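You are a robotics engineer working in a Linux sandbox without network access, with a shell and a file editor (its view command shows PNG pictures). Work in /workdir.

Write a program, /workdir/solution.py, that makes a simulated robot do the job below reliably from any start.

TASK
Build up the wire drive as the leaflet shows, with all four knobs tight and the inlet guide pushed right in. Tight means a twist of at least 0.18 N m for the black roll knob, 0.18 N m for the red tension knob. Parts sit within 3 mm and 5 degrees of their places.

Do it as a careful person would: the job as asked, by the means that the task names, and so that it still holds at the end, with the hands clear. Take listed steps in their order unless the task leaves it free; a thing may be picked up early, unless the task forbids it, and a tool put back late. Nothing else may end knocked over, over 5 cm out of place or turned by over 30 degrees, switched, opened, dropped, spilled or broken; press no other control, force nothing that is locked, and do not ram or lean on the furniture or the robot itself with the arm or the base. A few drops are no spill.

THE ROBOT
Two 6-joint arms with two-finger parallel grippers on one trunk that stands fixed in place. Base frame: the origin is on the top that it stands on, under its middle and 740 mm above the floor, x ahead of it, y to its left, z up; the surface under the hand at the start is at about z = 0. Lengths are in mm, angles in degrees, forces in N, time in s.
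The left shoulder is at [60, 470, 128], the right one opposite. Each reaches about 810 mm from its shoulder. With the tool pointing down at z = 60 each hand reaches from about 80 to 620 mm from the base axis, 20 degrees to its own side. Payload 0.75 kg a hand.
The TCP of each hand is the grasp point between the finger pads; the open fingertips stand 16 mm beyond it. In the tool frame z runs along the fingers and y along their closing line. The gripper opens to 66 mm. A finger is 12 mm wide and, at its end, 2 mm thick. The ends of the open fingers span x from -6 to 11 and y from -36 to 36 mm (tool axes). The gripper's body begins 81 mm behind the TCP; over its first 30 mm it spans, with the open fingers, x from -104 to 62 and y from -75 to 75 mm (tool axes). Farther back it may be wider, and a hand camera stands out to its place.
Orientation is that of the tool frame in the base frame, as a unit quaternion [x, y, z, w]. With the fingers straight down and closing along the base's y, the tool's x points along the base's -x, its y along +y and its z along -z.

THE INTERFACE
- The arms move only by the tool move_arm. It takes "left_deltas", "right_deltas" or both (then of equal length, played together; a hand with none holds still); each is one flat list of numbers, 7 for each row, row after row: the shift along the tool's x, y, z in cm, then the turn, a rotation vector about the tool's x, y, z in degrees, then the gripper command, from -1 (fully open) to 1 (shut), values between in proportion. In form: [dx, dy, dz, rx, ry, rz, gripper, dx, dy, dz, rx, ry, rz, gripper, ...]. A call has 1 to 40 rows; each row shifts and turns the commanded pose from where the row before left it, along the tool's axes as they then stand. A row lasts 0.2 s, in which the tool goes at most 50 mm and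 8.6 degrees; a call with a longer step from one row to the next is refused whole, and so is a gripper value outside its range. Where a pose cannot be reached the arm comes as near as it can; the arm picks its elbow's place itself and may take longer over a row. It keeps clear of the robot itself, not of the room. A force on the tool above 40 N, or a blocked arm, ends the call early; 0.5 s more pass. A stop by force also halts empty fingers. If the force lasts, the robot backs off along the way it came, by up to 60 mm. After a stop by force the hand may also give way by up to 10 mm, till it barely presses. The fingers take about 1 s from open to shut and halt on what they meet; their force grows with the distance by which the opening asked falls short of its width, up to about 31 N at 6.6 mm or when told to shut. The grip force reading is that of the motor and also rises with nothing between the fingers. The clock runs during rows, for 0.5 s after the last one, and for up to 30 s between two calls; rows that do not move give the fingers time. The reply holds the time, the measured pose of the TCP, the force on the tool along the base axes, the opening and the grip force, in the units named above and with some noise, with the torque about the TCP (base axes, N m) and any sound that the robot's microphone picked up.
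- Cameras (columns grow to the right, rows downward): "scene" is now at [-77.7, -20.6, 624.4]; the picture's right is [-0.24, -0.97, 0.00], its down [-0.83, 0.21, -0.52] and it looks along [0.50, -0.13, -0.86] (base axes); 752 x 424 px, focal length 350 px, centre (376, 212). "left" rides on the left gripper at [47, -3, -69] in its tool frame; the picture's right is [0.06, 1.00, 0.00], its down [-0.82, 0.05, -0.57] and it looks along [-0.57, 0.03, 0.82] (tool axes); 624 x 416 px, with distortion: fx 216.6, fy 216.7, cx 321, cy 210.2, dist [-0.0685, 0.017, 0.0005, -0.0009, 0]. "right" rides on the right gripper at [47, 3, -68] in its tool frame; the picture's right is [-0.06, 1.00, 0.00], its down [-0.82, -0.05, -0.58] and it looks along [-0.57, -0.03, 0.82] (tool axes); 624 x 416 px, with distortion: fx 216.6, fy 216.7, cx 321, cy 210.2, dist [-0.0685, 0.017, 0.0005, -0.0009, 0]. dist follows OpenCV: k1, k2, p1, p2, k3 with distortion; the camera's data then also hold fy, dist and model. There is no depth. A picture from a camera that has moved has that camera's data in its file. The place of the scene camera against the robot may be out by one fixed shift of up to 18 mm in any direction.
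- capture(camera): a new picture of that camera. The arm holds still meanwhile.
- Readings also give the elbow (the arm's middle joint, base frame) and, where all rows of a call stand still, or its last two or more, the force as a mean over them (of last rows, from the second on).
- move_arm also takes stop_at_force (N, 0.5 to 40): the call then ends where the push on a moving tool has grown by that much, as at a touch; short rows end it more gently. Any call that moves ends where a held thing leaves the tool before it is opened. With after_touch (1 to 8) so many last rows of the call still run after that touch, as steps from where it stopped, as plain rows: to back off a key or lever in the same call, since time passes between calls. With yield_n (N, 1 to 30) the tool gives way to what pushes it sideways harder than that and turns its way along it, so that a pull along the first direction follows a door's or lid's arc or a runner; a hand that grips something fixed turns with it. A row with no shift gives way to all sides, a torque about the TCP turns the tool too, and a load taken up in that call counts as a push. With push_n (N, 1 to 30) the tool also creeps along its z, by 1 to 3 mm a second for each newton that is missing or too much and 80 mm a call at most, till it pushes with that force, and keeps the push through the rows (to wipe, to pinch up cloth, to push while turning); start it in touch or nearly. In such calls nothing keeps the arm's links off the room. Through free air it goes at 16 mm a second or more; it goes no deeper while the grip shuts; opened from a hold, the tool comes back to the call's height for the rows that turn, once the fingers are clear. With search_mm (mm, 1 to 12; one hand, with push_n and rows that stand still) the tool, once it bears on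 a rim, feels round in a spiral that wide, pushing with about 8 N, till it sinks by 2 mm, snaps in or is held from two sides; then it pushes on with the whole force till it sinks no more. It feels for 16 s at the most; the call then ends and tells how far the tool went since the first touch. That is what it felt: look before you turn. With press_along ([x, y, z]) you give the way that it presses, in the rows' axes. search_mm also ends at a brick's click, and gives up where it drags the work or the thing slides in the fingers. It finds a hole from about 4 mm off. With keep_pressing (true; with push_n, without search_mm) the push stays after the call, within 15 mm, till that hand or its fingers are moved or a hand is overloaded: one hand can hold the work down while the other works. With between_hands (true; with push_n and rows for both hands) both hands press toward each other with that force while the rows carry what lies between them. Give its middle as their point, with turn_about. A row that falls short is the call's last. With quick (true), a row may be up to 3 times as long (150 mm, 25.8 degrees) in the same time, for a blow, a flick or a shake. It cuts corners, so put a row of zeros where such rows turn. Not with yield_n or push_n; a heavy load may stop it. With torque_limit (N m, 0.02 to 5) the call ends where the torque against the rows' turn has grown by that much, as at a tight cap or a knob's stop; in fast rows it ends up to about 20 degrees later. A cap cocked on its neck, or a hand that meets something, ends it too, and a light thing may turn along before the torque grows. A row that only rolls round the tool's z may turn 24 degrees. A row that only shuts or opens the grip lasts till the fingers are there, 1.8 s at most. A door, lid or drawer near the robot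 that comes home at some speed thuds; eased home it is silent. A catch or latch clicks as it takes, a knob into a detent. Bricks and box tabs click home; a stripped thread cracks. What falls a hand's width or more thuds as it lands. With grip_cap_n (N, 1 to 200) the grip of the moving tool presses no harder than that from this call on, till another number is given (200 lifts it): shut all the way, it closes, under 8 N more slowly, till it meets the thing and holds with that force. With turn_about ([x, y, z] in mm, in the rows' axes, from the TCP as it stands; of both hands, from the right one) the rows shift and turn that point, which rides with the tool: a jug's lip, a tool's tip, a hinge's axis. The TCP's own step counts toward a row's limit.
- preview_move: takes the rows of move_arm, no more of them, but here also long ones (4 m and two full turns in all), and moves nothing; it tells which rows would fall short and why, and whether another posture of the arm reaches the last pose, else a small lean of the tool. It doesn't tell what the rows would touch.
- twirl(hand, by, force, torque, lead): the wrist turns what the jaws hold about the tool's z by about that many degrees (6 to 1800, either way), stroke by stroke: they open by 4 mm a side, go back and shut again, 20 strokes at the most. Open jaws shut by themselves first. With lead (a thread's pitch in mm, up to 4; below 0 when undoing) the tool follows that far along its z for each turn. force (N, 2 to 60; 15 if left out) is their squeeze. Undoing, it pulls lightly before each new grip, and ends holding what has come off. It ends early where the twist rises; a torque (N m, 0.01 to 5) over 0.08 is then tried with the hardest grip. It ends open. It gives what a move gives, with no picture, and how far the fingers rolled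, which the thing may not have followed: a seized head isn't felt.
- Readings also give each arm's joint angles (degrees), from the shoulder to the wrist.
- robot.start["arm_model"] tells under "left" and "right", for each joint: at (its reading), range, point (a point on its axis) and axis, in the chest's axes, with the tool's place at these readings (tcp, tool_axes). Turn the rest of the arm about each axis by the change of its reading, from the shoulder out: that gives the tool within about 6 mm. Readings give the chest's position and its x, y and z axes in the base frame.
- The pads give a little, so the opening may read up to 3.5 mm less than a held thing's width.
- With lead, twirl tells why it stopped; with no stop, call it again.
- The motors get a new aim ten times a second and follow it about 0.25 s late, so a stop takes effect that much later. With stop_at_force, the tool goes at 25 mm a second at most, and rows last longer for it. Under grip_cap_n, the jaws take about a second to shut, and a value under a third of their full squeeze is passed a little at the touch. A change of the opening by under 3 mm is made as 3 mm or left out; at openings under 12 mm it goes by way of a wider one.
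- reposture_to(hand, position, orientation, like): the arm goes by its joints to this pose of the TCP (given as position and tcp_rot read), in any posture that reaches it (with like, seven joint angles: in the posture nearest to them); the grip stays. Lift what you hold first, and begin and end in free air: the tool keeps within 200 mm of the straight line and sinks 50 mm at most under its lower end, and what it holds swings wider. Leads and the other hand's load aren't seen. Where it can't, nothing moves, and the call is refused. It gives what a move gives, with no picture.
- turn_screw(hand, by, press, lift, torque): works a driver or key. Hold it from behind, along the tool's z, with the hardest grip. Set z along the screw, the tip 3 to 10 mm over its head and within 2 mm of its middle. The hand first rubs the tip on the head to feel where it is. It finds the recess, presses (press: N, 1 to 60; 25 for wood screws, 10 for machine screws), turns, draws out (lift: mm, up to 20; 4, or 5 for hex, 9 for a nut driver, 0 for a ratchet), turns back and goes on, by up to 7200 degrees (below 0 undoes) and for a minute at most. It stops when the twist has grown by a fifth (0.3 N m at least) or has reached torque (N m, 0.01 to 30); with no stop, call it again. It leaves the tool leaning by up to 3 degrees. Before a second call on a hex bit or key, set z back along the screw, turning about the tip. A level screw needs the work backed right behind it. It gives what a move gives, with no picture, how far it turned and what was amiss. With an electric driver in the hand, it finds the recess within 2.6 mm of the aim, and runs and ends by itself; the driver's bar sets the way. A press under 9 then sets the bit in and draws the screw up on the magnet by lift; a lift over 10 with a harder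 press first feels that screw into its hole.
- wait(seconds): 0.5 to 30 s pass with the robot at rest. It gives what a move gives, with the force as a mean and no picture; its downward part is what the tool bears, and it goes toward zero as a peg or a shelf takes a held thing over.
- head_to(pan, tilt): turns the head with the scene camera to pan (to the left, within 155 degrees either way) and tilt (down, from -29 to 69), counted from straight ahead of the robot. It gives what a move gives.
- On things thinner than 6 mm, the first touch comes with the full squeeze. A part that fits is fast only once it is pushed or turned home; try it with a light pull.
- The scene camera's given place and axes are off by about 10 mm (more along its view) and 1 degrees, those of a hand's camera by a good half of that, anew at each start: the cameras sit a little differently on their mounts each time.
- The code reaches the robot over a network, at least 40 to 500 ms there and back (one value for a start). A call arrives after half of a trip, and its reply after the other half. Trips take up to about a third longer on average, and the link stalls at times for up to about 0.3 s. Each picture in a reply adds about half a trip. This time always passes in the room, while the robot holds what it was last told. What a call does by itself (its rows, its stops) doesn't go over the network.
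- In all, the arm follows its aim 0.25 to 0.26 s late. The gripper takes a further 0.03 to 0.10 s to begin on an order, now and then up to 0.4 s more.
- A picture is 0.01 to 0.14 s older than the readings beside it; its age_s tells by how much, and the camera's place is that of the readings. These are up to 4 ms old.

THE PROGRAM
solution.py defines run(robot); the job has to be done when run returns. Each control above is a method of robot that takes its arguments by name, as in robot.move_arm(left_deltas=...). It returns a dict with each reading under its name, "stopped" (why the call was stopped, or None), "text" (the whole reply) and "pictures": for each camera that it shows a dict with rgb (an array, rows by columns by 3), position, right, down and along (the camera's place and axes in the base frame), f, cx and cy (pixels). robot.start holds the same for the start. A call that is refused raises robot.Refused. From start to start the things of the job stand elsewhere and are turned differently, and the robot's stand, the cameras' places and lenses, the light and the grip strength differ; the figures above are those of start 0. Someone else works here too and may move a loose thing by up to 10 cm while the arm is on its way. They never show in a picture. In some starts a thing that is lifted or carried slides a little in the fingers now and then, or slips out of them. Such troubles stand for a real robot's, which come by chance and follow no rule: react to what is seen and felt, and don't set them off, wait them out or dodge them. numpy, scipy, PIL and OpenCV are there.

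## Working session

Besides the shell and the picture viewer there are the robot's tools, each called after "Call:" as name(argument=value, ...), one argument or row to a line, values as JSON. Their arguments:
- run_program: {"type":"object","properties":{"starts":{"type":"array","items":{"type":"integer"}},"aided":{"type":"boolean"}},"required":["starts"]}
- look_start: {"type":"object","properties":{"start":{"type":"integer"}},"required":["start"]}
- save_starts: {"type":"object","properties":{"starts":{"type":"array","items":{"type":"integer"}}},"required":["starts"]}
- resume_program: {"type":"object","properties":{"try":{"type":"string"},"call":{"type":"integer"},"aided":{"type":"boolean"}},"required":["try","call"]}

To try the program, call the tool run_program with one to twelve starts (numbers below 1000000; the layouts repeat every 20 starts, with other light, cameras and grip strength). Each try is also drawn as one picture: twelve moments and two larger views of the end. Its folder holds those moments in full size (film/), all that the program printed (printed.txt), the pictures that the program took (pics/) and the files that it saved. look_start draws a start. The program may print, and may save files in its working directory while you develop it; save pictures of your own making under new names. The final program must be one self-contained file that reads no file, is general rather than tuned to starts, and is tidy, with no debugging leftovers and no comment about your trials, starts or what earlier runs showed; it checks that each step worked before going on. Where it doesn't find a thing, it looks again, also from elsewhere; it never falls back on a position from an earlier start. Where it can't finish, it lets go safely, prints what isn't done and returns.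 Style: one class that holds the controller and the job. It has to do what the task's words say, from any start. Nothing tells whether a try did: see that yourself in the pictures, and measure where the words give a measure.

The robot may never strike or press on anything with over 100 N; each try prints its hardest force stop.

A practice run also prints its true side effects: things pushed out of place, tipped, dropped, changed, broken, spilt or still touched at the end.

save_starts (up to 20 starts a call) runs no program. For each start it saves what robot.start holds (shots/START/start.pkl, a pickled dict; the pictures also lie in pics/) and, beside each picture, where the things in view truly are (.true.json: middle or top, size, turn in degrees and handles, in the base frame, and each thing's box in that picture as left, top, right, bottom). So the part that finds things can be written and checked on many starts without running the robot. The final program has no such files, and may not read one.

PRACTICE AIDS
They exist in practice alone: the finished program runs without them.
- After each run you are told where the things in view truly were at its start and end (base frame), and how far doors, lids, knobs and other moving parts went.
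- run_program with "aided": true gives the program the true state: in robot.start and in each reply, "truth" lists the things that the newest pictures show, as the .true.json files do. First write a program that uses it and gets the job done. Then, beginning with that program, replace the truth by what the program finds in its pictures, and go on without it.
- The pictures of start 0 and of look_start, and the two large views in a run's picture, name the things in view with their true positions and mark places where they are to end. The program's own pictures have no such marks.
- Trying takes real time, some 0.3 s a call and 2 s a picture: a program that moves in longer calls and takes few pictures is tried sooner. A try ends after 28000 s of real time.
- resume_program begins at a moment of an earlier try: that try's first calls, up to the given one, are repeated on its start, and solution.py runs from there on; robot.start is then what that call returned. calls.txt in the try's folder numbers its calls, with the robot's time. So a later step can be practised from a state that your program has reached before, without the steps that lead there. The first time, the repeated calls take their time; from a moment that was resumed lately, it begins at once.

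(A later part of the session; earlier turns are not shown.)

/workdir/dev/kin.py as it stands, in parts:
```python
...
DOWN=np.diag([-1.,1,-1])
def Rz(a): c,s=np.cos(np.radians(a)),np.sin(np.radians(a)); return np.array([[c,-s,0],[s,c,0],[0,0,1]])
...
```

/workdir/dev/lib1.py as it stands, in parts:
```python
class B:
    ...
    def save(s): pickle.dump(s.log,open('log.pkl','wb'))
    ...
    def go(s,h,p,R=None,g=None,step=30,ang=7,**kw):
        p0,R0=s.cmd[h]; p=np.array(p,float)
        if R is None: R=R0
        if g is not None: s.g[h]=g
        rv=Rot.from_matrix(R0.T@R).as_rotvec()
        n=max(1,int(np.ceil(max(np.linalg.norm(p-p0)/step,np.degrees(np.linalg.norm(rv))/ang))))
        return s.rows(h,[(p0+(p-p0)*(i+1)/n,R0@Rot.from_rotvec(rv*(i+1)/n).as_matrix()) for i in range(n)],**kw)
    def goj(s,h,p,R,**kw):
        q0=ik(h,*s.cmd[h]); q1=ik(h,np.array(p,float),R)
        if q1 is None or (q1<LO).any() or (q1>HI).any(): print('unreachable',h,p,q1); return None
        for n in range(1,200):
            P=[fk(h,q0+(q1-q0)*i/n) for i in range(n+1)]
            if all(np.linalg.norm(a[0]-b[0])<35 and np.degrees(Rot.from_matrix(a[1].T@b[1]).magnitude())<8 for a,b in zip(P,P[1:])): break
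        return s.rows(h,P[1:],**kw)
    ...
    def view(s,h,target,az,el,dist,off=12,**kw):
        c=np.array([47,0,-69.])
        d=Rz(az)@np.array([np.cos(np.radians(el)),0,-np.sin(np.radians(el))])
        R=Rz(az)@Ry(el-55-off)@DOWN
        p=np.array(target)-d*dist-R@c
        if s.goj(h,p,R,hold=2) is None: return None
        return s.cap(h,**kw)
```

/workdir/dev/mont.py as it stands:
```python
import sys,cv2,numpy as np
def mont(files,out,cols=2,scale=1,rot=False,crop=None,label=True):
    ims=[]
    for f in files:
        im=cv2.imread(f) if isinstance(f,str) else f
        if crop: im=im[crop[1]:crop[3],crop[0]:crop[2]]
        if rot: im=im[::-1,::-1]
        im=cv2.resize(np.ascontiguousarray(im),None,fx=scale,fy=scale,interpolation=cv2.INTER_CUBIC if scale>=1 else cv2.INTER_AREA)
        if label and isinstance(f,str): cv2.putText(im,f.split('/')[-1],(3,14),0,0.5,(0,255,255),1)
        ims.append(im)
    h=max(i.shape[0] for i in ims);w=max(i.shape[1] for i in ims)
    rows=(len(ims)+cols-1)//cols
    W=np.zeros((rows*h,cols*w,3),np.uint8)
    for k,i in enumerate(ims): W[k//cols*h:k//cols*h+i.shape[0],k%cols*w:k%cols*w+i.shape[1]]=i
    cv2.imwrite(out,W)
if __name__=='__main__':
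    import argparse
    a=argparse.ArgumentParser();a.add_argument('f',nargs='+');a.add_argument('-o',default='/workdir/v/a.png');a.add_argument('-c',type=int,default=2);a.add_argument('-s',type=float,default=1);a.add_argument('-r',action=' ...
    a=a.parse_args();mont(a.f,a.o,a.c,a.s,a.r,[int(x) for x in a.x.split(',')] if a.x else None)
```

```bash
cd /workdir; python3 - <<'EOF'
import cv2,numpy as np
for s in range(20):
    o=[]
    for c in ('left','right','scene'):
        im=cv2.imread(f'shots/{s}/pics/000_{c}.png'); g=cv2.cvtColor(im,cv2.COLOR_BGR2GRAY).astype(np.float32)
        gx=np.hypot(cv2.Sobel(g,cv2.CV_32F,1,0),cv2.Sobel(g,cv2.CV_32F,0,1)); g2=cv2.GaussianBlur(g,(0,0),1.0); gy=np.hypot(cv2.Sobel(g2,cv2.CV_32F,1,0),cv2.Sobel(g2,cv2.CV_32F,0,1))
        m=gy>np.percentile(gy,98)
        o.append('%s sharp %.2f noise %.1f mean %s'%(c,gx[m].mean()/gy[m].mean(),np.median(np.abs(g-cv2.blur(g,(3,3))))*1.48,im.reshape(-1,3).mean(0).round()[::-1]))
    print(s,' | '.join(o))
EOF
cat dev/kin.py dev/lib1.py > solution.py; cat >> solution.py <<'EOF'
def run(robot):
    b=B(robot)
    b.goj('left',[286,350,245],DOWN)
    h='right'
    C=np.array([315,-70,60])
    for az,el,d in ((0,90,210),(0,70,190),(0,55,190),(0,40,190),(0,28,190),(30,55,170),(40,30,190),(70,25,200),(90,20,220),(90,35,200),(90,50,180),(90,70,180),(120,60,170),(120,35,200),(150,50,190),(180,60,190),(180,85,190),(-30,60,180),(-60,70,180),(-90,80,180),(60,85,170)):
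        b.view(h,C,az,el,d,quiet=True,tag='drive')
    b.goj(h,[300,-200,220],DOWN)
    for name,c in (('arm',[340,-267,14]),('arm',[431,-351,14]),('roll',[435,-188,7]),('black',[175,-125,10]),('red',[257,-285,14])):
        for az,el,d in ((0,75,125),(0,50,125),(60,40,125),(90,75,125)):
            if name=='roll' and az==0 and el==50: continue
            b.view(h,c,az,el,d,tag=name)
        b.go(h,b.cmd[h][0]+[0,0,90])
    b.goj(h,[300,-350,240],DOWN)
    h='left'
    for name,c in (('gear',[297,121,12]),('inlet',[227,163,8]),('guide',[194,51,17])):
        for az,el,d in ((0,75,125),(0,50,125),(-60,40,125),(-90,35,125),(-90,75,125)):
            b.view(h,c,az,el,d,tag=name)
        b.go(h,b.cmd[h][0]+[0,30,90])
    b.save()
    print('END'+' '*3000)
EOF
```

```text
0 left sharp 1.27 noise 1.0 mean [116. 108.  88.] | right sharp 1.43 noise 1.3 mean [100.  91.  75.] | scene sharp 1.71 noise 2.1 mean [129. 108.  83.]
1 left sharp 1.45 noise 1.5 mean [108.  92.  74.] | right sharp 1.46 noise 0.8 mean [98. 87. 72.] | scene sharp 1.68 noise 2.3 mean [104.  95.  79.]
2 left sharp 1.41 noise 1.8 mean [127. 108.  81.] | right sharp 1.37 noise 1.6 mean [147. 132. 106.] | scene sharp 1.73 noise 1.8 mean [115.  99.  76.]
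3 left sharp 1.47 noise 1.0 mean [104.  94.  79.] | right sharp 1.45 noise 0.8 mean [100.  85.  66.] | scene sharp 1.47 noise 1.2 mean [94. 84. 69.]
4 left sharp 1.28 noise 1.2 mean [113.  96.  77.] | right sharp 1.34 noise 1.0 mean [123. 105.  83.] | scene sharp 1.57 noise 1.0 mean [105.  96.  82.]
5 left sharp 1.31 noise 0.8 mean [96. 88. 76.] | right sharp 1.42 noise 1.5 mean [99. 90. 77.] | scene sharp 1.55 noise 1.3 mean [86. 79. 64.]
6 left sharp 1.39 noise 1.3 mean [84. 73. 57.] | right sharp 1.39 noise 1.3 mean [101.  90.  71.] | scene sharp 1.59 noise 1.0 mean [96. 83. 63.]
7 left sharp 1.26 noise 1.0 mean [111.  98.  77.] | right sharp 1.42 noise 1.6 mean [106.  92.  73.] | scene sharp 1.65 noise 1.8 mean [106.  94.  75.]
8 left sharp 1.47 noise 1.3 mean [129. 109.  83.] | right sharp 1.30 noise 2.1 mean [143. 118.  90.] | scene sharp 1.72 noise 1.2 mean [98. 84. 66.]
9 left sharp 1.40 noise 1.3 mean [100.  83.  63.] | right sharp 1.36 noise 1.3 mean [96. 89. 71.] | scene sharp 1.45 noise 1.3 mean [90. 79. 64.]
10 left sharp 1.42 noise 1.8 mean [110. 100.  81.] | right sharp 1.23 noise 0.7 mean [95. 86. 68.] | scene sharp 1.66 noise 2.0 mean [99. 82. 63.]
11 left sharp 1.44 noise 1.6 mean [122. 104.  81.] | right sharp 1.41 noise 1.0 mean [134. 111.  91.] | scene sharp 1.69 noise 2.3 mean [118. 102.  77.]
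12 left sharp 1.31 noise 1.2 mean [107.  95.  73.] | right sharp 1.41 noise 1.6 mean [115.  99.  76.] | scene sharp 1.47 noise 1.2 mean [93. 79. 60.]
13 left sharp 1.37 noise 1.3 mean [118. 102.  81.] | right sharp 1.37 noise 1.3 mean [121. 106.  87.] | scene sharp 1.68 noise 1.5 mean [112. 101.  82.]
14 left sharp 1.36 noise 0.7 mean [113. 106.  87.] | right sharp 1.43 noise 1.5 mean [114. 104.  84.] | scene sharp 1.52 noise 1.8 mean [109. 101.  81.]
15 left sharp 1.30 noise 1.2 mean [108.  95.  75.] | right sharp 1.38 noise 1.6 mean [90. 85. 71.] | scene sharp 1.47 noise 1.0 mean [101.  89.  72.]
16 left sharp 1.35 noise 1.0 mean [95. 82. 66.] | right sharp 1.39 noise 2.0 mean [112.  94.  76.] | scene sharp 1.47 noise 1.3 mean [98. 86. 70.]
17 left sharp 1.51 noise 1.0 mean [112.  95.  73.] | right sharp 1.43 noise 1.5 mean [110.  92.  69.] | scene sharp 1.51 noise 1.0 mean [103.  87.  65.]
18 left sharp 1.50 noise 1.3 mean [115.  98.  76.] | right sharp 1.58 noise 2.1 mean [107.  93.  73.] | scene sharp 1.66 noise 1.2 mean [89. 82. 67.]
19 left sharp 1.55 noise 1.0 mean [99. 92. 76.] | right sharp 1.34 noise 1.8 mean [127. 113.  92.] | scene sharp 1.59 noise 1.5 mean [99. 89. 71.]
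```

Call:
run_program(
  starts=[0],
)

```text
start 0: the program ran to its end; ended at 162 s after 121 calls; force stops 0; side effects: none; picture: runs/006_start0/film.png
truly, at the start (base frame, mm): centre guide middle [194.0, 51.0, 17.0], turned -174.0 degrees; inlet guide middle [227.0, 163.0, 8.0], turned 127.0 degrees; drive gear middle [297.0, 121.0, 12.0], turned 83.0 degrees; blue feed roll middle [435.0, -188.0, 7.0], turned 120.0 degrees; pressure arm middle [340.0, -267.0, 14.0], turned 73.0 degrees; drive gear middle [402.0, 235.0, 12.0], turned -21.0 degrees; blue feed roll middle [448.0, -11.0, 7.0], turned 177.0 degrees; pressure arm middle [431.0, -351.0, 14.0], turned -103.0 degrees; black roll knob middle [175.0, -125.0, 10.0], turned -13.0 degrees; red tension knob middle [257.0, -285.0, 14.0], turned -173.0 degrees; black roll knob middle [331.0, -354.0, 10.0], turned -91.0 degrees; red tension knob middle [136.0, -279.0, 14.0], turned -172.0 degrees; wire drive leaflet middle [603.0, -126.0, 133.0], turned -89.0 degrees
truly, at the end (base frame, mm): centre guide middle [193.0, 51.0, 17.0], turned -174.0 degrees; inlet guide middle [227.0, 163.0, 8.0], turned 127.0 degrees; drive gear middle [297.0, 121.0, 12.0], turned 83.0 degrees; blue feed roll middle [435.0, -188.0, 7.0], turned 120.0 degrees; pressure arm middle [340.0, -267.0, 14.0], turned 73.0 degrees; drive gear middle [402.0, 235.0, 12.0], turned -21.0 degrees; blue feed roll middle [448.0, -11.0, 7.0], turned 177.0 degrees; pressure arm middle [431.0, -351.0, 14.0], turned -103.0 degrees; black roll knob middle [175.0, -125.0, 10.0], turned -13.0 degrees; red tension knob middle [257.0, -285.0, 14.0], turned -173.0 degrees; black roll knob middle [331.0, -354.0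, 10.0], turned -91.0 degrees; red tension knob middle [136.0, -279.0, 14.0], turned -172.0 degrees; wire drive leaflet middle [603.0, -126.0, 133.0], turned -89.0 degrees
```

```bash
cd /workdir; cat > dev/util.py <<'EOF'
import sys; sys.path.insert(0,'/workdir/dev')
from kin import *
from mont import mont
def load(run): return pickle.load(open(f'/workdir/runs/{run}/log.pkl','rb'))
def pics(run,tag=None): return [e for e in load(run) if e['kind']=='pic' and (tag is None or e.get('tag')==tag)]
def bgr(e): return np.ascontiguousarray(e['pic']['rgb'][...,::-1])
EOF
grep unreach runs/006_start0/printed.txt; python3 - <<'EOF'
import sys; sys.path.insert(0,'dev')
from util import *
P=pics('006_start0'); print([(i,e['tag']) for i,e in enumerate(P)])
ims=[bgr(e) for e in P if e['tag']!='drive']
mont(ims,'v/a.png',cols=6,scale=1.6,rot=True,crop=(240,80,400,240))
EOF
```

```text
[(0, 'drive'), (1, 'drive'), (2, 'drive'), (3, 'drive'), (4, 'drive'), (5, 'drive'), (6, 'drive'), (7, 'drive'), (8, 'drive'), (9, 'drive'), (10, 'drive'), (11, 'drive'), (12, 'drive'), (13, 'drive'), (14, 'drive'), (15, 'drive'), (16, 'drive'), (17, 'drive'), (18, 'drive'), (19, 'drive'), (20, 'drive'), (21, 'arm'), (22, 'arm'), (23, 'arm'), (24, 'arm'), (25, 'arm'), (26, 'arm'), (27, 'arm'), (28, 'arm'), (29, 'roll'), (30, 'roll'), (31, 'roll'), (32, 'black'), (33, 'black'), (34, 'black'), (35, 'black'), (36, 'red'), (37, 'red'), (38, 'red'), (39, 'red'), (40, 'gear'), (41, 'gear'), (42, 'gear'), (43, 'gear'), (44, 'gear'), (45, 'inlet'), (46, 'inlet'), (47, 'inlet'), (48, 'inlet'), (49, 'inlet'), (50, 'guide'), (51, 'guide'), (52, 'guide'), (53, 'guide'), (54, 'guide')]
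```

View /workdir/v/a.png

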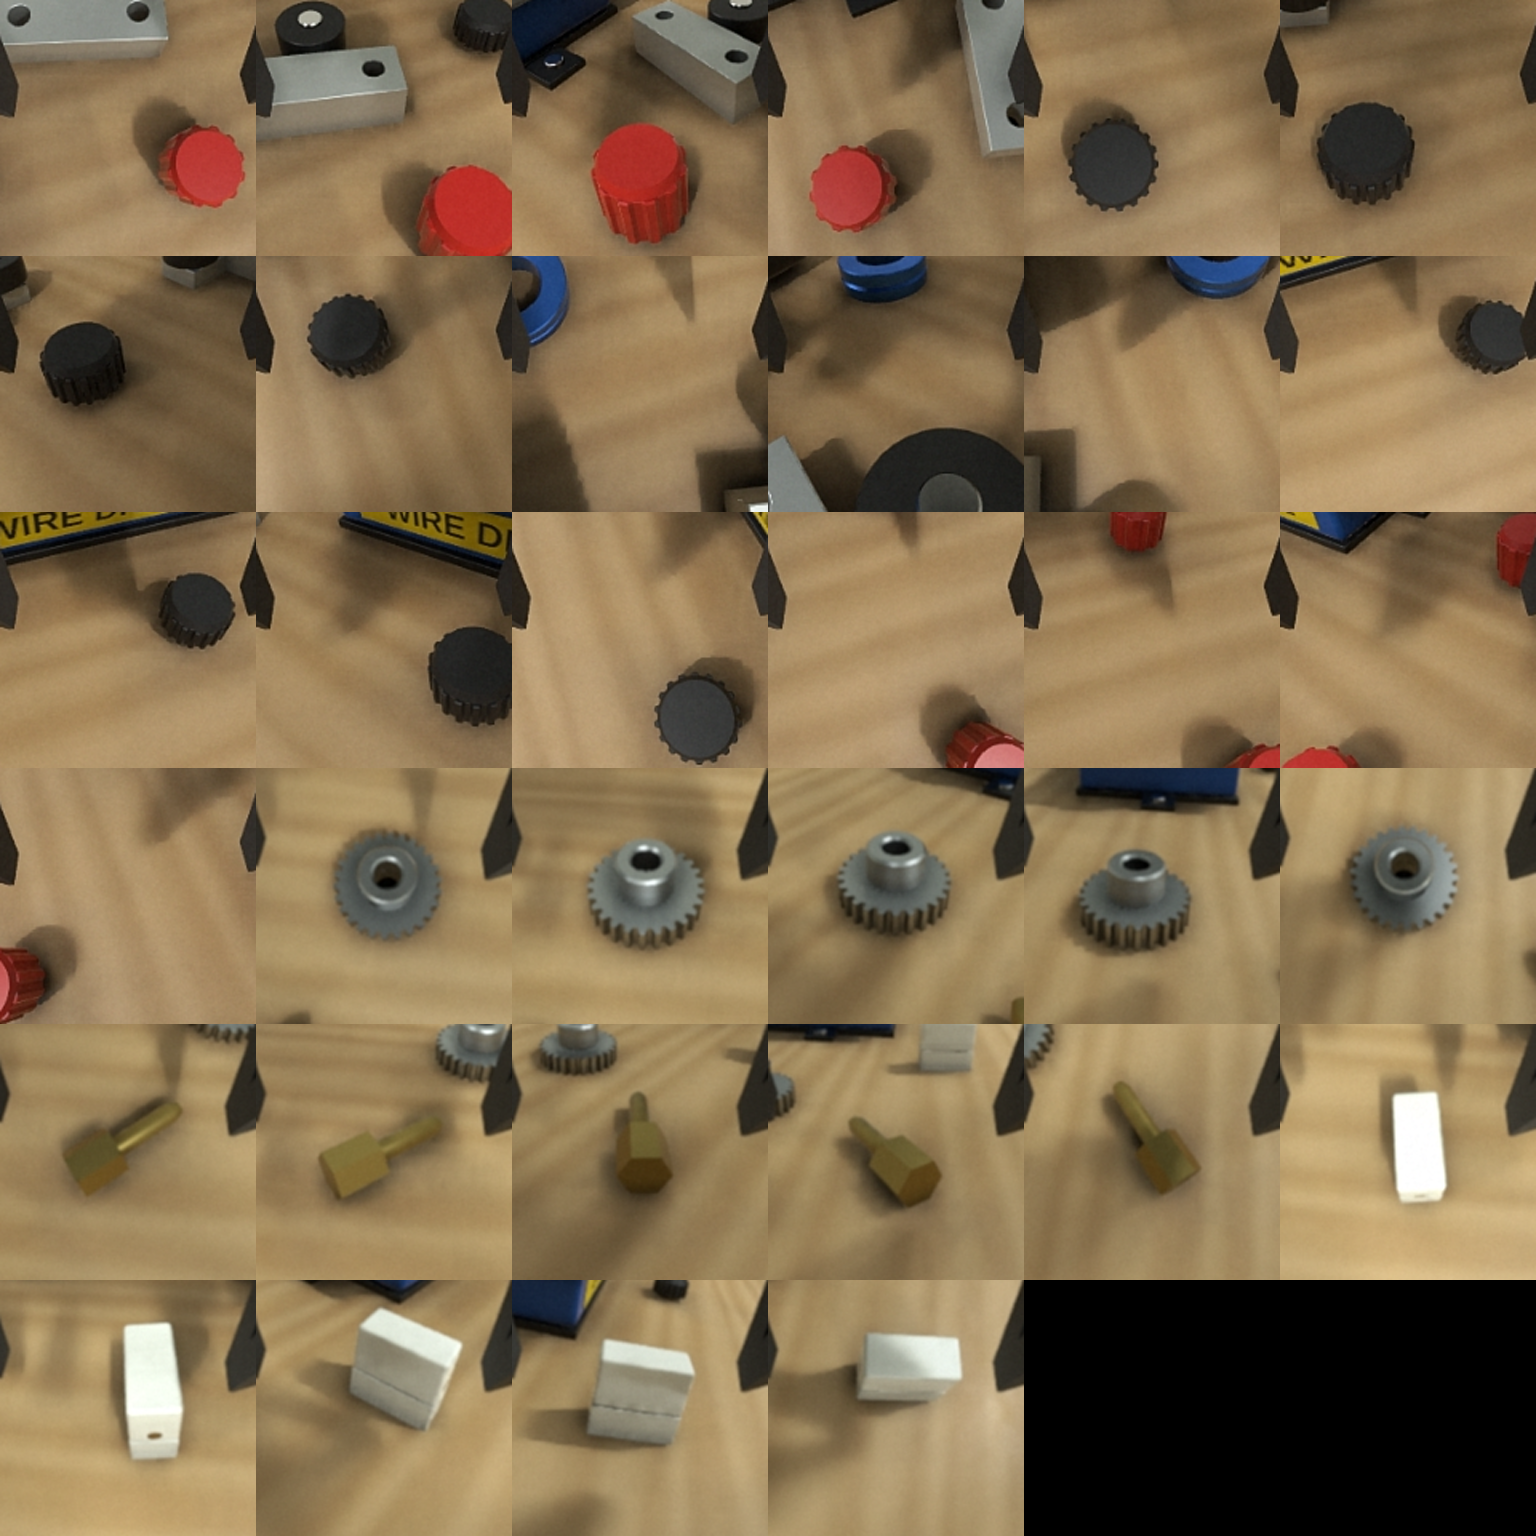

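```bash
cd /workdir; python3 - <<'EOF'
import sys; sys.path.insert(0,'dev')
from util import *
for e in load('006_start0')[:50]:
    if e['kind']=='move':
        h=e['h']; r=e['r']; print(r['time_s'],e['cmd'][0],np.array(r[h+'_position'])-e['cmd'][0],r[h+'_joint angles'],r['stopped'],{k:v for k,v in r.items() if not k.startswith(('left','right_','chest','head','time','stopped','right joints'))})
EOF
```

```text
2.8 [286. 350. 245.] [ 1.4  0.5 -1.6] [27.2, -19.1, 0.0, 106.8, 0.7, 92.6, 27.3] None {}
5.5 [331.3  -70.   188.12] [-1.2   0.4   0.98] [49.1, 39.3, 0.0, 41.1, 18.6, 114.4, 54.6] None {}
7.3 [293.34 -70.   167.18] [ 0.26  3.6  -8.38] [58.8, 24.2, 0.0, 69.4, 2.6, 89.4, 58.4] None {}
9.0 [266.34 -70.   157.92] [ 0.16  2.   -8.52] [67.7, 16.8, 0.0, 83.3, -11.4, 76.9, 69.5] None {}
10.6 [242.65 -70.   141.99] [ 1.95  1.2  -6.29] [76.6, 14.2, 0.0, 93.1, -27.3, 70.1, 85.3] None {}
11.7 [227.19 -70.   125.15] [17.41  1.1  10.55] [76.6, 14.2, 0.0, 93.1, -27.4, 70.1, 85.3] None {'right hand out of reach, approached as far as the arm can': "row 1 (row 1: the arm would meet the robot's body; short by 12.0 mm and 6.0 degrees)"}
14.1 [282.79 -88.59 141.54] [19.31 -0.91  3.86] [55.3, 16.7, 0.0, 83.8, 5.3, 76.0, 24.8] None {}
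16.2 [ 249.52 -124.95  128.18] [17.18 -0.05  7.12] [60.5, -4.6, 0.0, 118.1, -4.5, 39.4, 26.3] None {}
18.7 [ 280.74 -164.12  124.7 ] [15.16  0.02  3.2 ] [38.8, -5.8, 0.0, 125.4, 44.2, 40.5, -56.3] None {}
20.7 [ 315.   -194.22  122.56] [11.2  -1.08 -2.06] [23.5, 3.2, 0.0, 121.5, 57.8, 59.7, -94.3] None {}
22.4 [ 315.   -157.41  141.11] [17.4  -1.89 -4.01] [33.4, 7.0, 0.0, 105.9, 37.7, 63.8, -69.0] None {}
24.0 [ 315.   -120.58  145.64] [18.4  -1.92 -2.84] [42.5, 15.4, 0.0, 88.6, 21.8, 74.7, -51.0] None {}
25.9 [315.   -88.24 157.78] [21.   -1.76 -3.08] [50.7, 30.8, 0.0, 60.4, 7.9, 99.2, -38.9] None {}
28.1 [329.97 -95.93 144.47] [ 19.73   0.43 -16.47] [45.8, 30.1, 0.0, 67.5, 15.5, 91.0, -74.1] None {}
30.2 [ 358.7  -145.7   141.11] [ 17.8    0.1  -20.61] [30.0, 26.4, 0.0, 82.2, 38.1, 85.4, -94.2] None {}
32.5 [364.37 -98.5  153.3 ] [ 19.73   0.6  -13.3 ] [39.5, 40.2, 0.0, 50.6, 24.6, 104.5, -106.1] None {}
34.7 [354.94 -70.   161.79] [ 24.46  -0.3  -11.59] [45.9, 47.5, 0.0, 32.7, 15.4, 113.3, -129.4] None {}
36.8 [308.18 -70.   169.13] [ 26.42   0.4  -12.13] [57.4, 24.9, 0.0, 68.7, -4.5, 84.8, -122.4] None {}
43.4 [284.74 -52.53 153.13] [23.46 -1.47  2.97] [57.7, 31.5, 0.0, 58.3, 3.7, 96.9, 87.1] None {}
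45.5 [305.88 -54.2  157.78] [21.92  0.1  -1.88] [52.2, 33.8, 0.0, 55.1, 12.6, 97.8, 113.3] None {}
47.8 [315.   -69.02 159.46] [ 24.     0.62 -13.56] [48.0, 26.6, 0.0, 69.9, 17.9, 84.0, 137.1] None {}
52.2 [319.28 -62.59 149.21] [24.02  1.09 -5.01] [51.8, 54.2, 0.0, 21.9, 10.5, 125.2, 13.5] None {'right hand out of reach, approached as far as the arm can': 'row 18 (row 18: joint 5 at its end (1 is at the shoulder); short by 2.0 mm and 4.0 degrees)'}
54.7 [ 300. -200.  220.] [-10.2  13.3  -2. ] [47.9, 4.8, 0.0, 86.4, 5.6, 94.5, 65.6] None {}
56.9 [ 344.59 -267.     59.87] [-53.29   2.3    1.13] [34.7, 6.4, 0.0, 117.1, 11.5, 67.4, 46.9] None {}
59.0 [ 324.77 -267.     57.51] [-34.87  -3.5    1.99] [47.8, -1.8, 0.0, 127.2, -13.1, 53.1, 78.8] None {}
62.0 [ 328.72 -286.53   54.21] [-60.72   7.63   1.59] [38.1, -15.0, 0.0, 144.9, 12.8, 29.5, -13.0] None {}
```

```bash
cd /workdir; python3 - <<'EOF'
import sys; sys.path.insert(0,'dev')
from util import *
P=pics('006_start0','drive')
mont([bgr(P[i]) for i in (0,1,6,7,9,12,14,16)],'v/a.png',cols=2,scale=1.7,rot=True,crop=(90,10,560,240))
EOF
```

```text
(no output)
```

View /workdir/v/a.png

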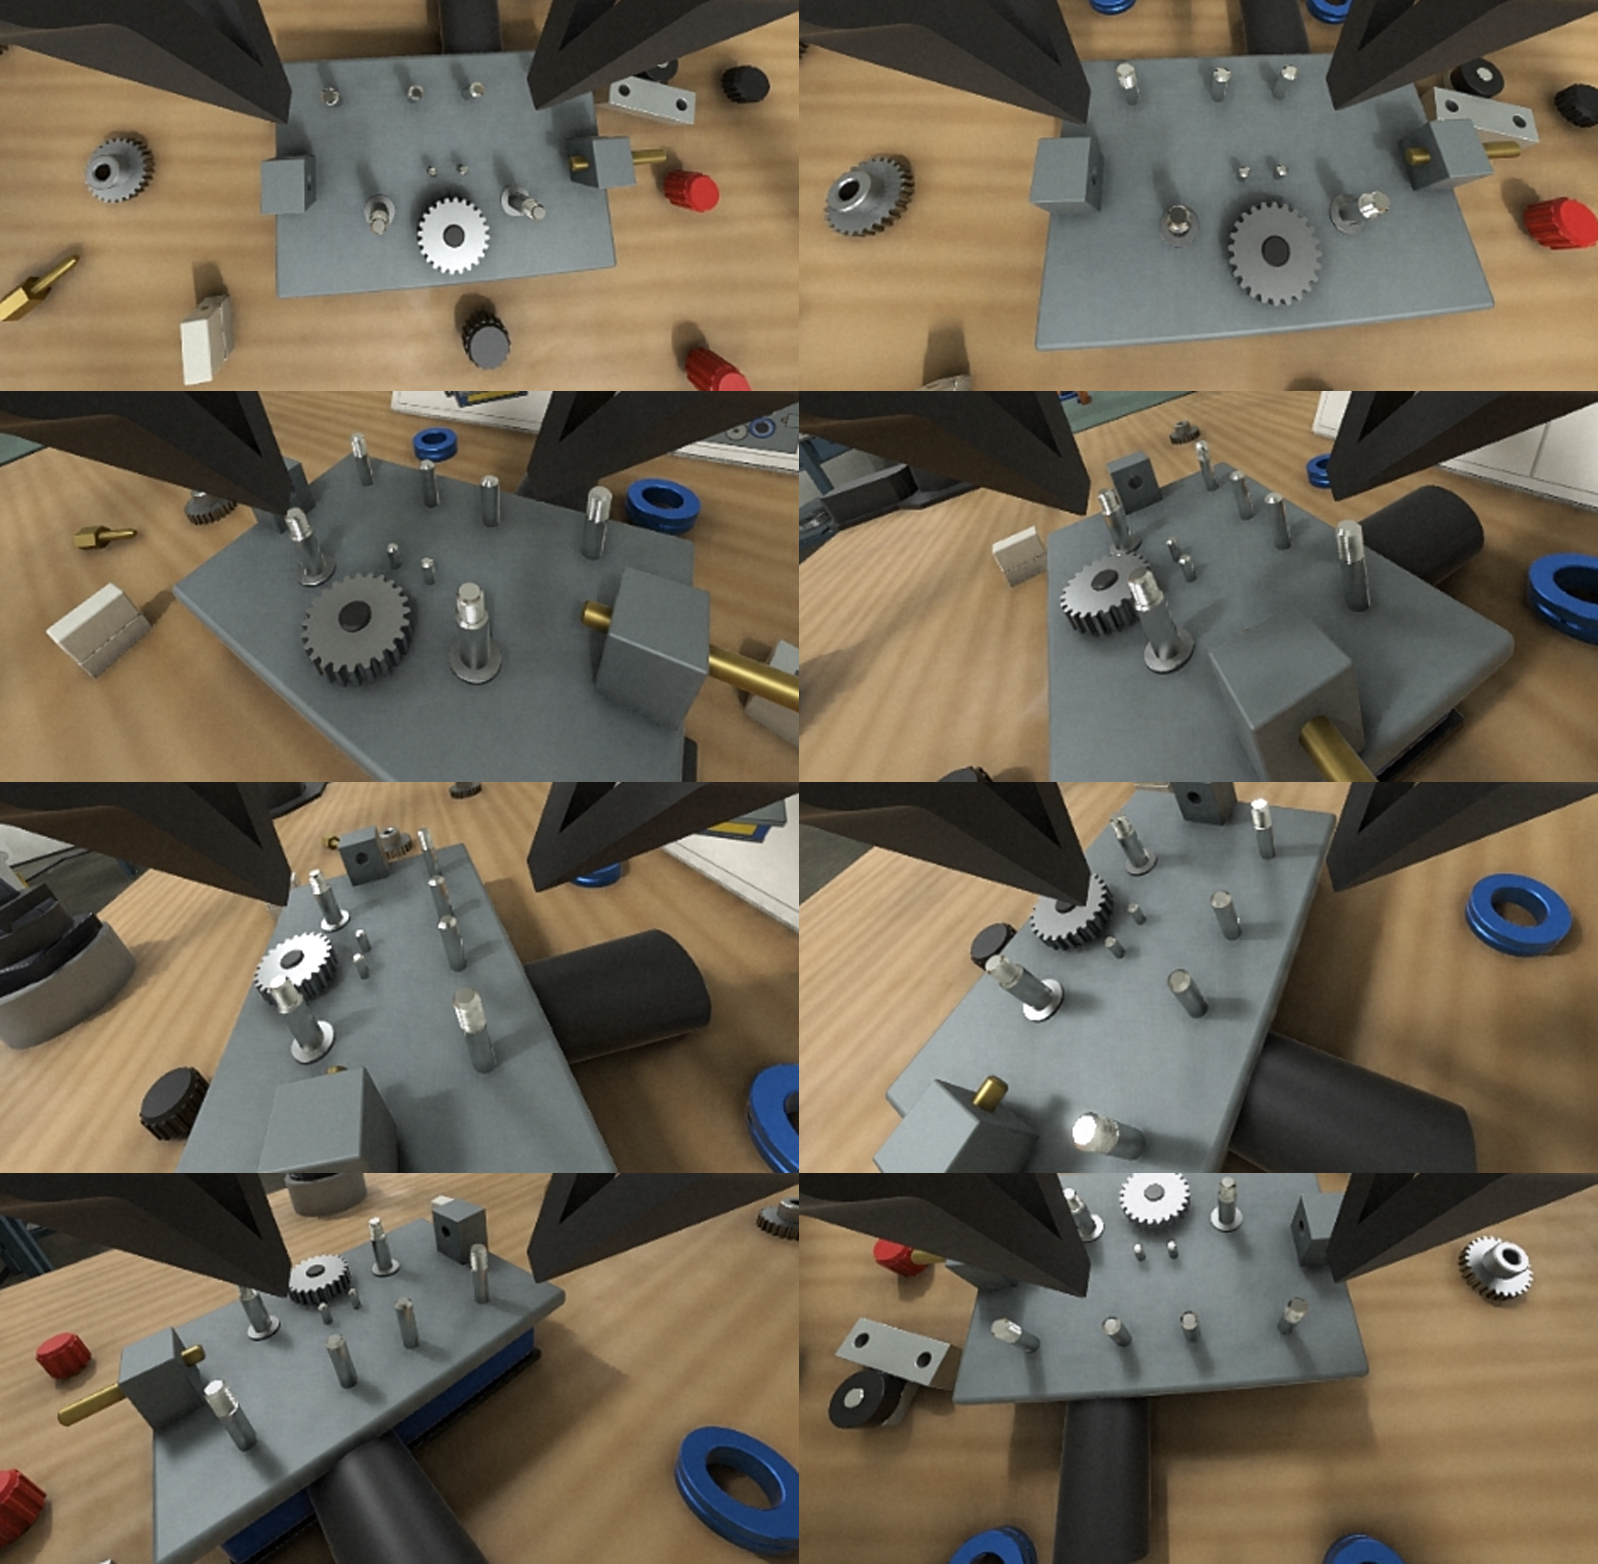

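```bash
cd /workdir; cat > dev/ba0.py <<'EOF'
from util import *
from scipy.optimize import least_squares
P=pics('006_start0','drive')
cells={0:(0,0),1:(799,0),6:(0,391),7:(799,391),9:(0,782),12:(799,782),14:(0,1173),16:(799,1173)}
obs={0:dict(FL=(278,296),FR=(615,265),pin=(453,236),wL=(379,208),wR=(518,200),sL=(378,226),sR=(536,213),dL=(431,171),dR=(463,169),oL=(330,97),iL=(415,93),iR=(477,89),lb0=(264,160),lb1=(303,158),lb2=(304,211),lb3=(261,214),rb0=(595,139),rb1=(630,137),rb2=(636,184),rb3=(600,187),gear=(103,171),black=(488,347),red=(704,193)),
1:dict(FL=(1036,348),FR=(1494,304),pin=(1275,251),wL=(1179,226),wR=(1350,212),sL=(1177,216),sR=(1378,204),dL=(1244,171),dR=(1283,168),oL=(1125,72),oLb=(1132,98),iL=(1223,73),iR=(1291,72),lb0=(1038,140),lb1=(1088,137),lb2=(1089,205),lb3=(1030,209),rb0=(1436,122),rb1=(1478,119),rb2=(1492,173),rb3=(1446,177),gear=(848,190)),
6:dict(FL=(175,591),BL=(354,455),BR=(693,543),pin=(354,616),wL=(316,571),wR=(475,661),sL=(294,515),sR=(469,592),dL=(392,548),dR=(428,562),oL=(358,437),iL=(427,464),iR=(489,481),oR=(600,493),oLb=(366,482),iLb=(432,503),iRb=(491,522),oRb=(593,553),rb0=(624,569),rb1=(709,588),rb2=(708,672),rb3=(604,640),roll2=(435,437),roll1=(663,495)),
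9:dict(BL=(464,845),pin=(291,959),wL=(335,919),wR=(312,1042),sL=(316,875),sR=(281,985),dL=(361,932),dR=(359,957),oL=(424,832),iL=(437,881),iR=(448,923),oR=(467,997),iLb=(446,918),iRb=(458,965),oRb=(484,1066),hole=(361,858),black=(165,1094)),
12:dict(BL=(1333,815),wL=(1141,860),wR=(1043,1000),sL=(1120,820),sR=(995,965),dL=(1134,909),dR=(1112,942),oL=(1258,804),iL=(1223,900),iR=(1179,979),oR=(1088,1131),oLb=(1267,854),iLb=(1231,933),iRb=(1197,1010),hole=(1194,797),roll2=(1519,907)),
14:dict(BL=(563,1291),pin=(316,1271),wL=(384,1265),wR=(263,1328),sL=(375,1221),dL=(352,1291),dR=(322,1305),oL=(479,1249),iL=(403,1302),iR=(336,1340),oR=(216,1388),oLb=(480,1299),iLb=(409,1344),iRb=(347,1383),oRb=(245,1445),roll2=(737,1465),red=(60,1346),hole=(446,1231)),
16:dict(BL=(1367,1373),BR=(954,1400),pin=(1154,1192),wL=(1226,1217),wR=(1088,1226),sL=(1229,1184),dL=(1172,1245),dR=(1138,1248),oL=(1297,1307),iL=(1189,1320),iR=(1111,1326),oR=(1002,1328),gear=(1511,1254))}
known=dict(gear=[297,121,23],black=[175,-125,20],red=[257,-285,28],roll2=[448,-11,14],roll1=[435,-188,14])
def uv(i,p):
    X,Y=p[0]-cells[i][0],p[1]-cells[i][1]
    return np.array([560-(X+.5)/1.7-.5,240-(Y+.5)/1.7-.5])
def camR(c): 
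    R=np.array([c['right'],c['down'],c['along']]).T; u,s,v=np.linalg.svd(R); return u@v
def proj(c,R,t,X):
    Y=(np.atleast_2d(X)-t)@R; x,y=Y[:,0]/Y[:,2],Y[:,1]/Y[:,2]; k1,k2,p1,p2,k3=c['dist']; r=x*x+y*y; d=1+k1*r+k2*r*r
    return np.c_[c['f']*(x*d+2*p1*x*y+p2*(r+2*x*x))+c['cx'],c['fy']*(y*d+p1*(r+2*y*y)+2*p2*x*y)+c['cy']]
names=sorted({k for o in obs.values() for k in o}); V=list(obs)
def res(x):
    X=dict(zip(names,x[:3*len(names)].reshape(-1,3))); C=x[3*len(names):].reshape(-1,6); r=[]
    for i,d in zip(V,C):
        c=P[i]['pic']; R=Rot.from_rotvec(d[3:]).as_matrix()@camR(c); t=c['position']+d[:3]
        r.append((proj(c,R,t,[X[k] for k in obs[i]])-[uv(i,p) for p in obs[i].values()]).ravel()); r.append(d[:3]/15); r.append(d[3:]/0.1)
    for k,v in known.items(): r.append((X[k]-v)/0.4)
    return np.concatenate(r)
x0=np.r_[np.array([known.get(k,[315,-70,60.]) for k in names]).ravel(),np.zeros(6*len(V))]
s=least_squares(res,x0,loss='soft_l1',max_nfev=300,x_scale='jac')
X=dict(zip(names,s.x[:3*len(names)].reshape(-1,3))); print(np.sqrt(np.mean(s.fun**2)))
o=(X['dL']+X['dR'])/2; o[2]=0; d=X['oL']-X['oR']; yaw=np.degrees(np.arctan2(d[1],d[0]))-90; print(o,yaw)
for k in names: print(k,Rz(yaw).T@(X[k]-o) if k not in known else X[k]-known[k])
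for i,d in zip(V,s.x[3*len(names):].reshape(-1,6)): print(i,d[:3],np.degrees(d[3:]))
EOF
cd dev; python3 ba0.py
```

```text
4.179768451017606
[ 294.45 -101.33    0.  ] 0.7154628554017677
BL [68.48 98.54 45.78]
BR [ 67.78 -99.55  46.75]
FL [-65.24 101.05  47.53]
FR [-64.33 -96.56  53.67]
black [-0.16 -0.43 -0.01]
dL [-0.08  9.12 60.61]
dR [ 0.08 -9.12 61.03]
gear [-0.01 -0.02 -0.02]
hole [-0.33 76.32 69.  ]
iL [44.65 17.03 73.63]
iLb [43.52 16.79 48.76]
iR [ 44.19 -16.97  73.5 ]
iRb [ 43.64 -17.48  48.29]
lb0 [14.02 98.66 78.18]
lb1 [14.07 77.38 79.73]
lb2 [-12.91  76.79  75.9 ]
lb3 [-13.37 100.39  74.61]
oL [44.47 62.86 80.7 ]
oLb [43.12 63.25 48.63]
oR [ 44.47 -63.05  80.72]
oRb [ 43.44 -65.07  48.91]
pin [-34.78   0.05  63.09]
rb0 [ 11.68 -77.52  80.62]
rb1 [ 11.73 -98.    82.7 ]
rb2 [-12.12 -98.55  80.12]
rb3 [-12.72 -76.58  77.87]
red [-0.09  0.41 -0.04]
roll1 [0.02 0.06 0.03]
roll2 [ 0.2  -0.02  0.02]
sL [-19.97  40.63  84.17]
sR [-20.43 -40.09  84.34]
wL [-21.3   40.28  51.7 ]
wR [-21.97 -40.96  51.17]
0 [13.43 -0.39  4.8 ] [-1.15  2.29 -0.05]
1 [11.95 -0.38  6.26] [-1.25  2.81 -0.05]
6 [ 3.84 -6.75  4.32] [-0.67  1.25  0.17]
9 [ 5.68 -7.12  3.18] [-0.66  1.6   0.26]
12 [ 9.59 -3.77  2.77] [-1.31  1.74  0.53]
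14 [18.54  8.7   2.3 ] [-4.04  2.57  3.02]
16 [ 9.81 -4.38  3.28] [-0.75  1.17 -0.05]
```

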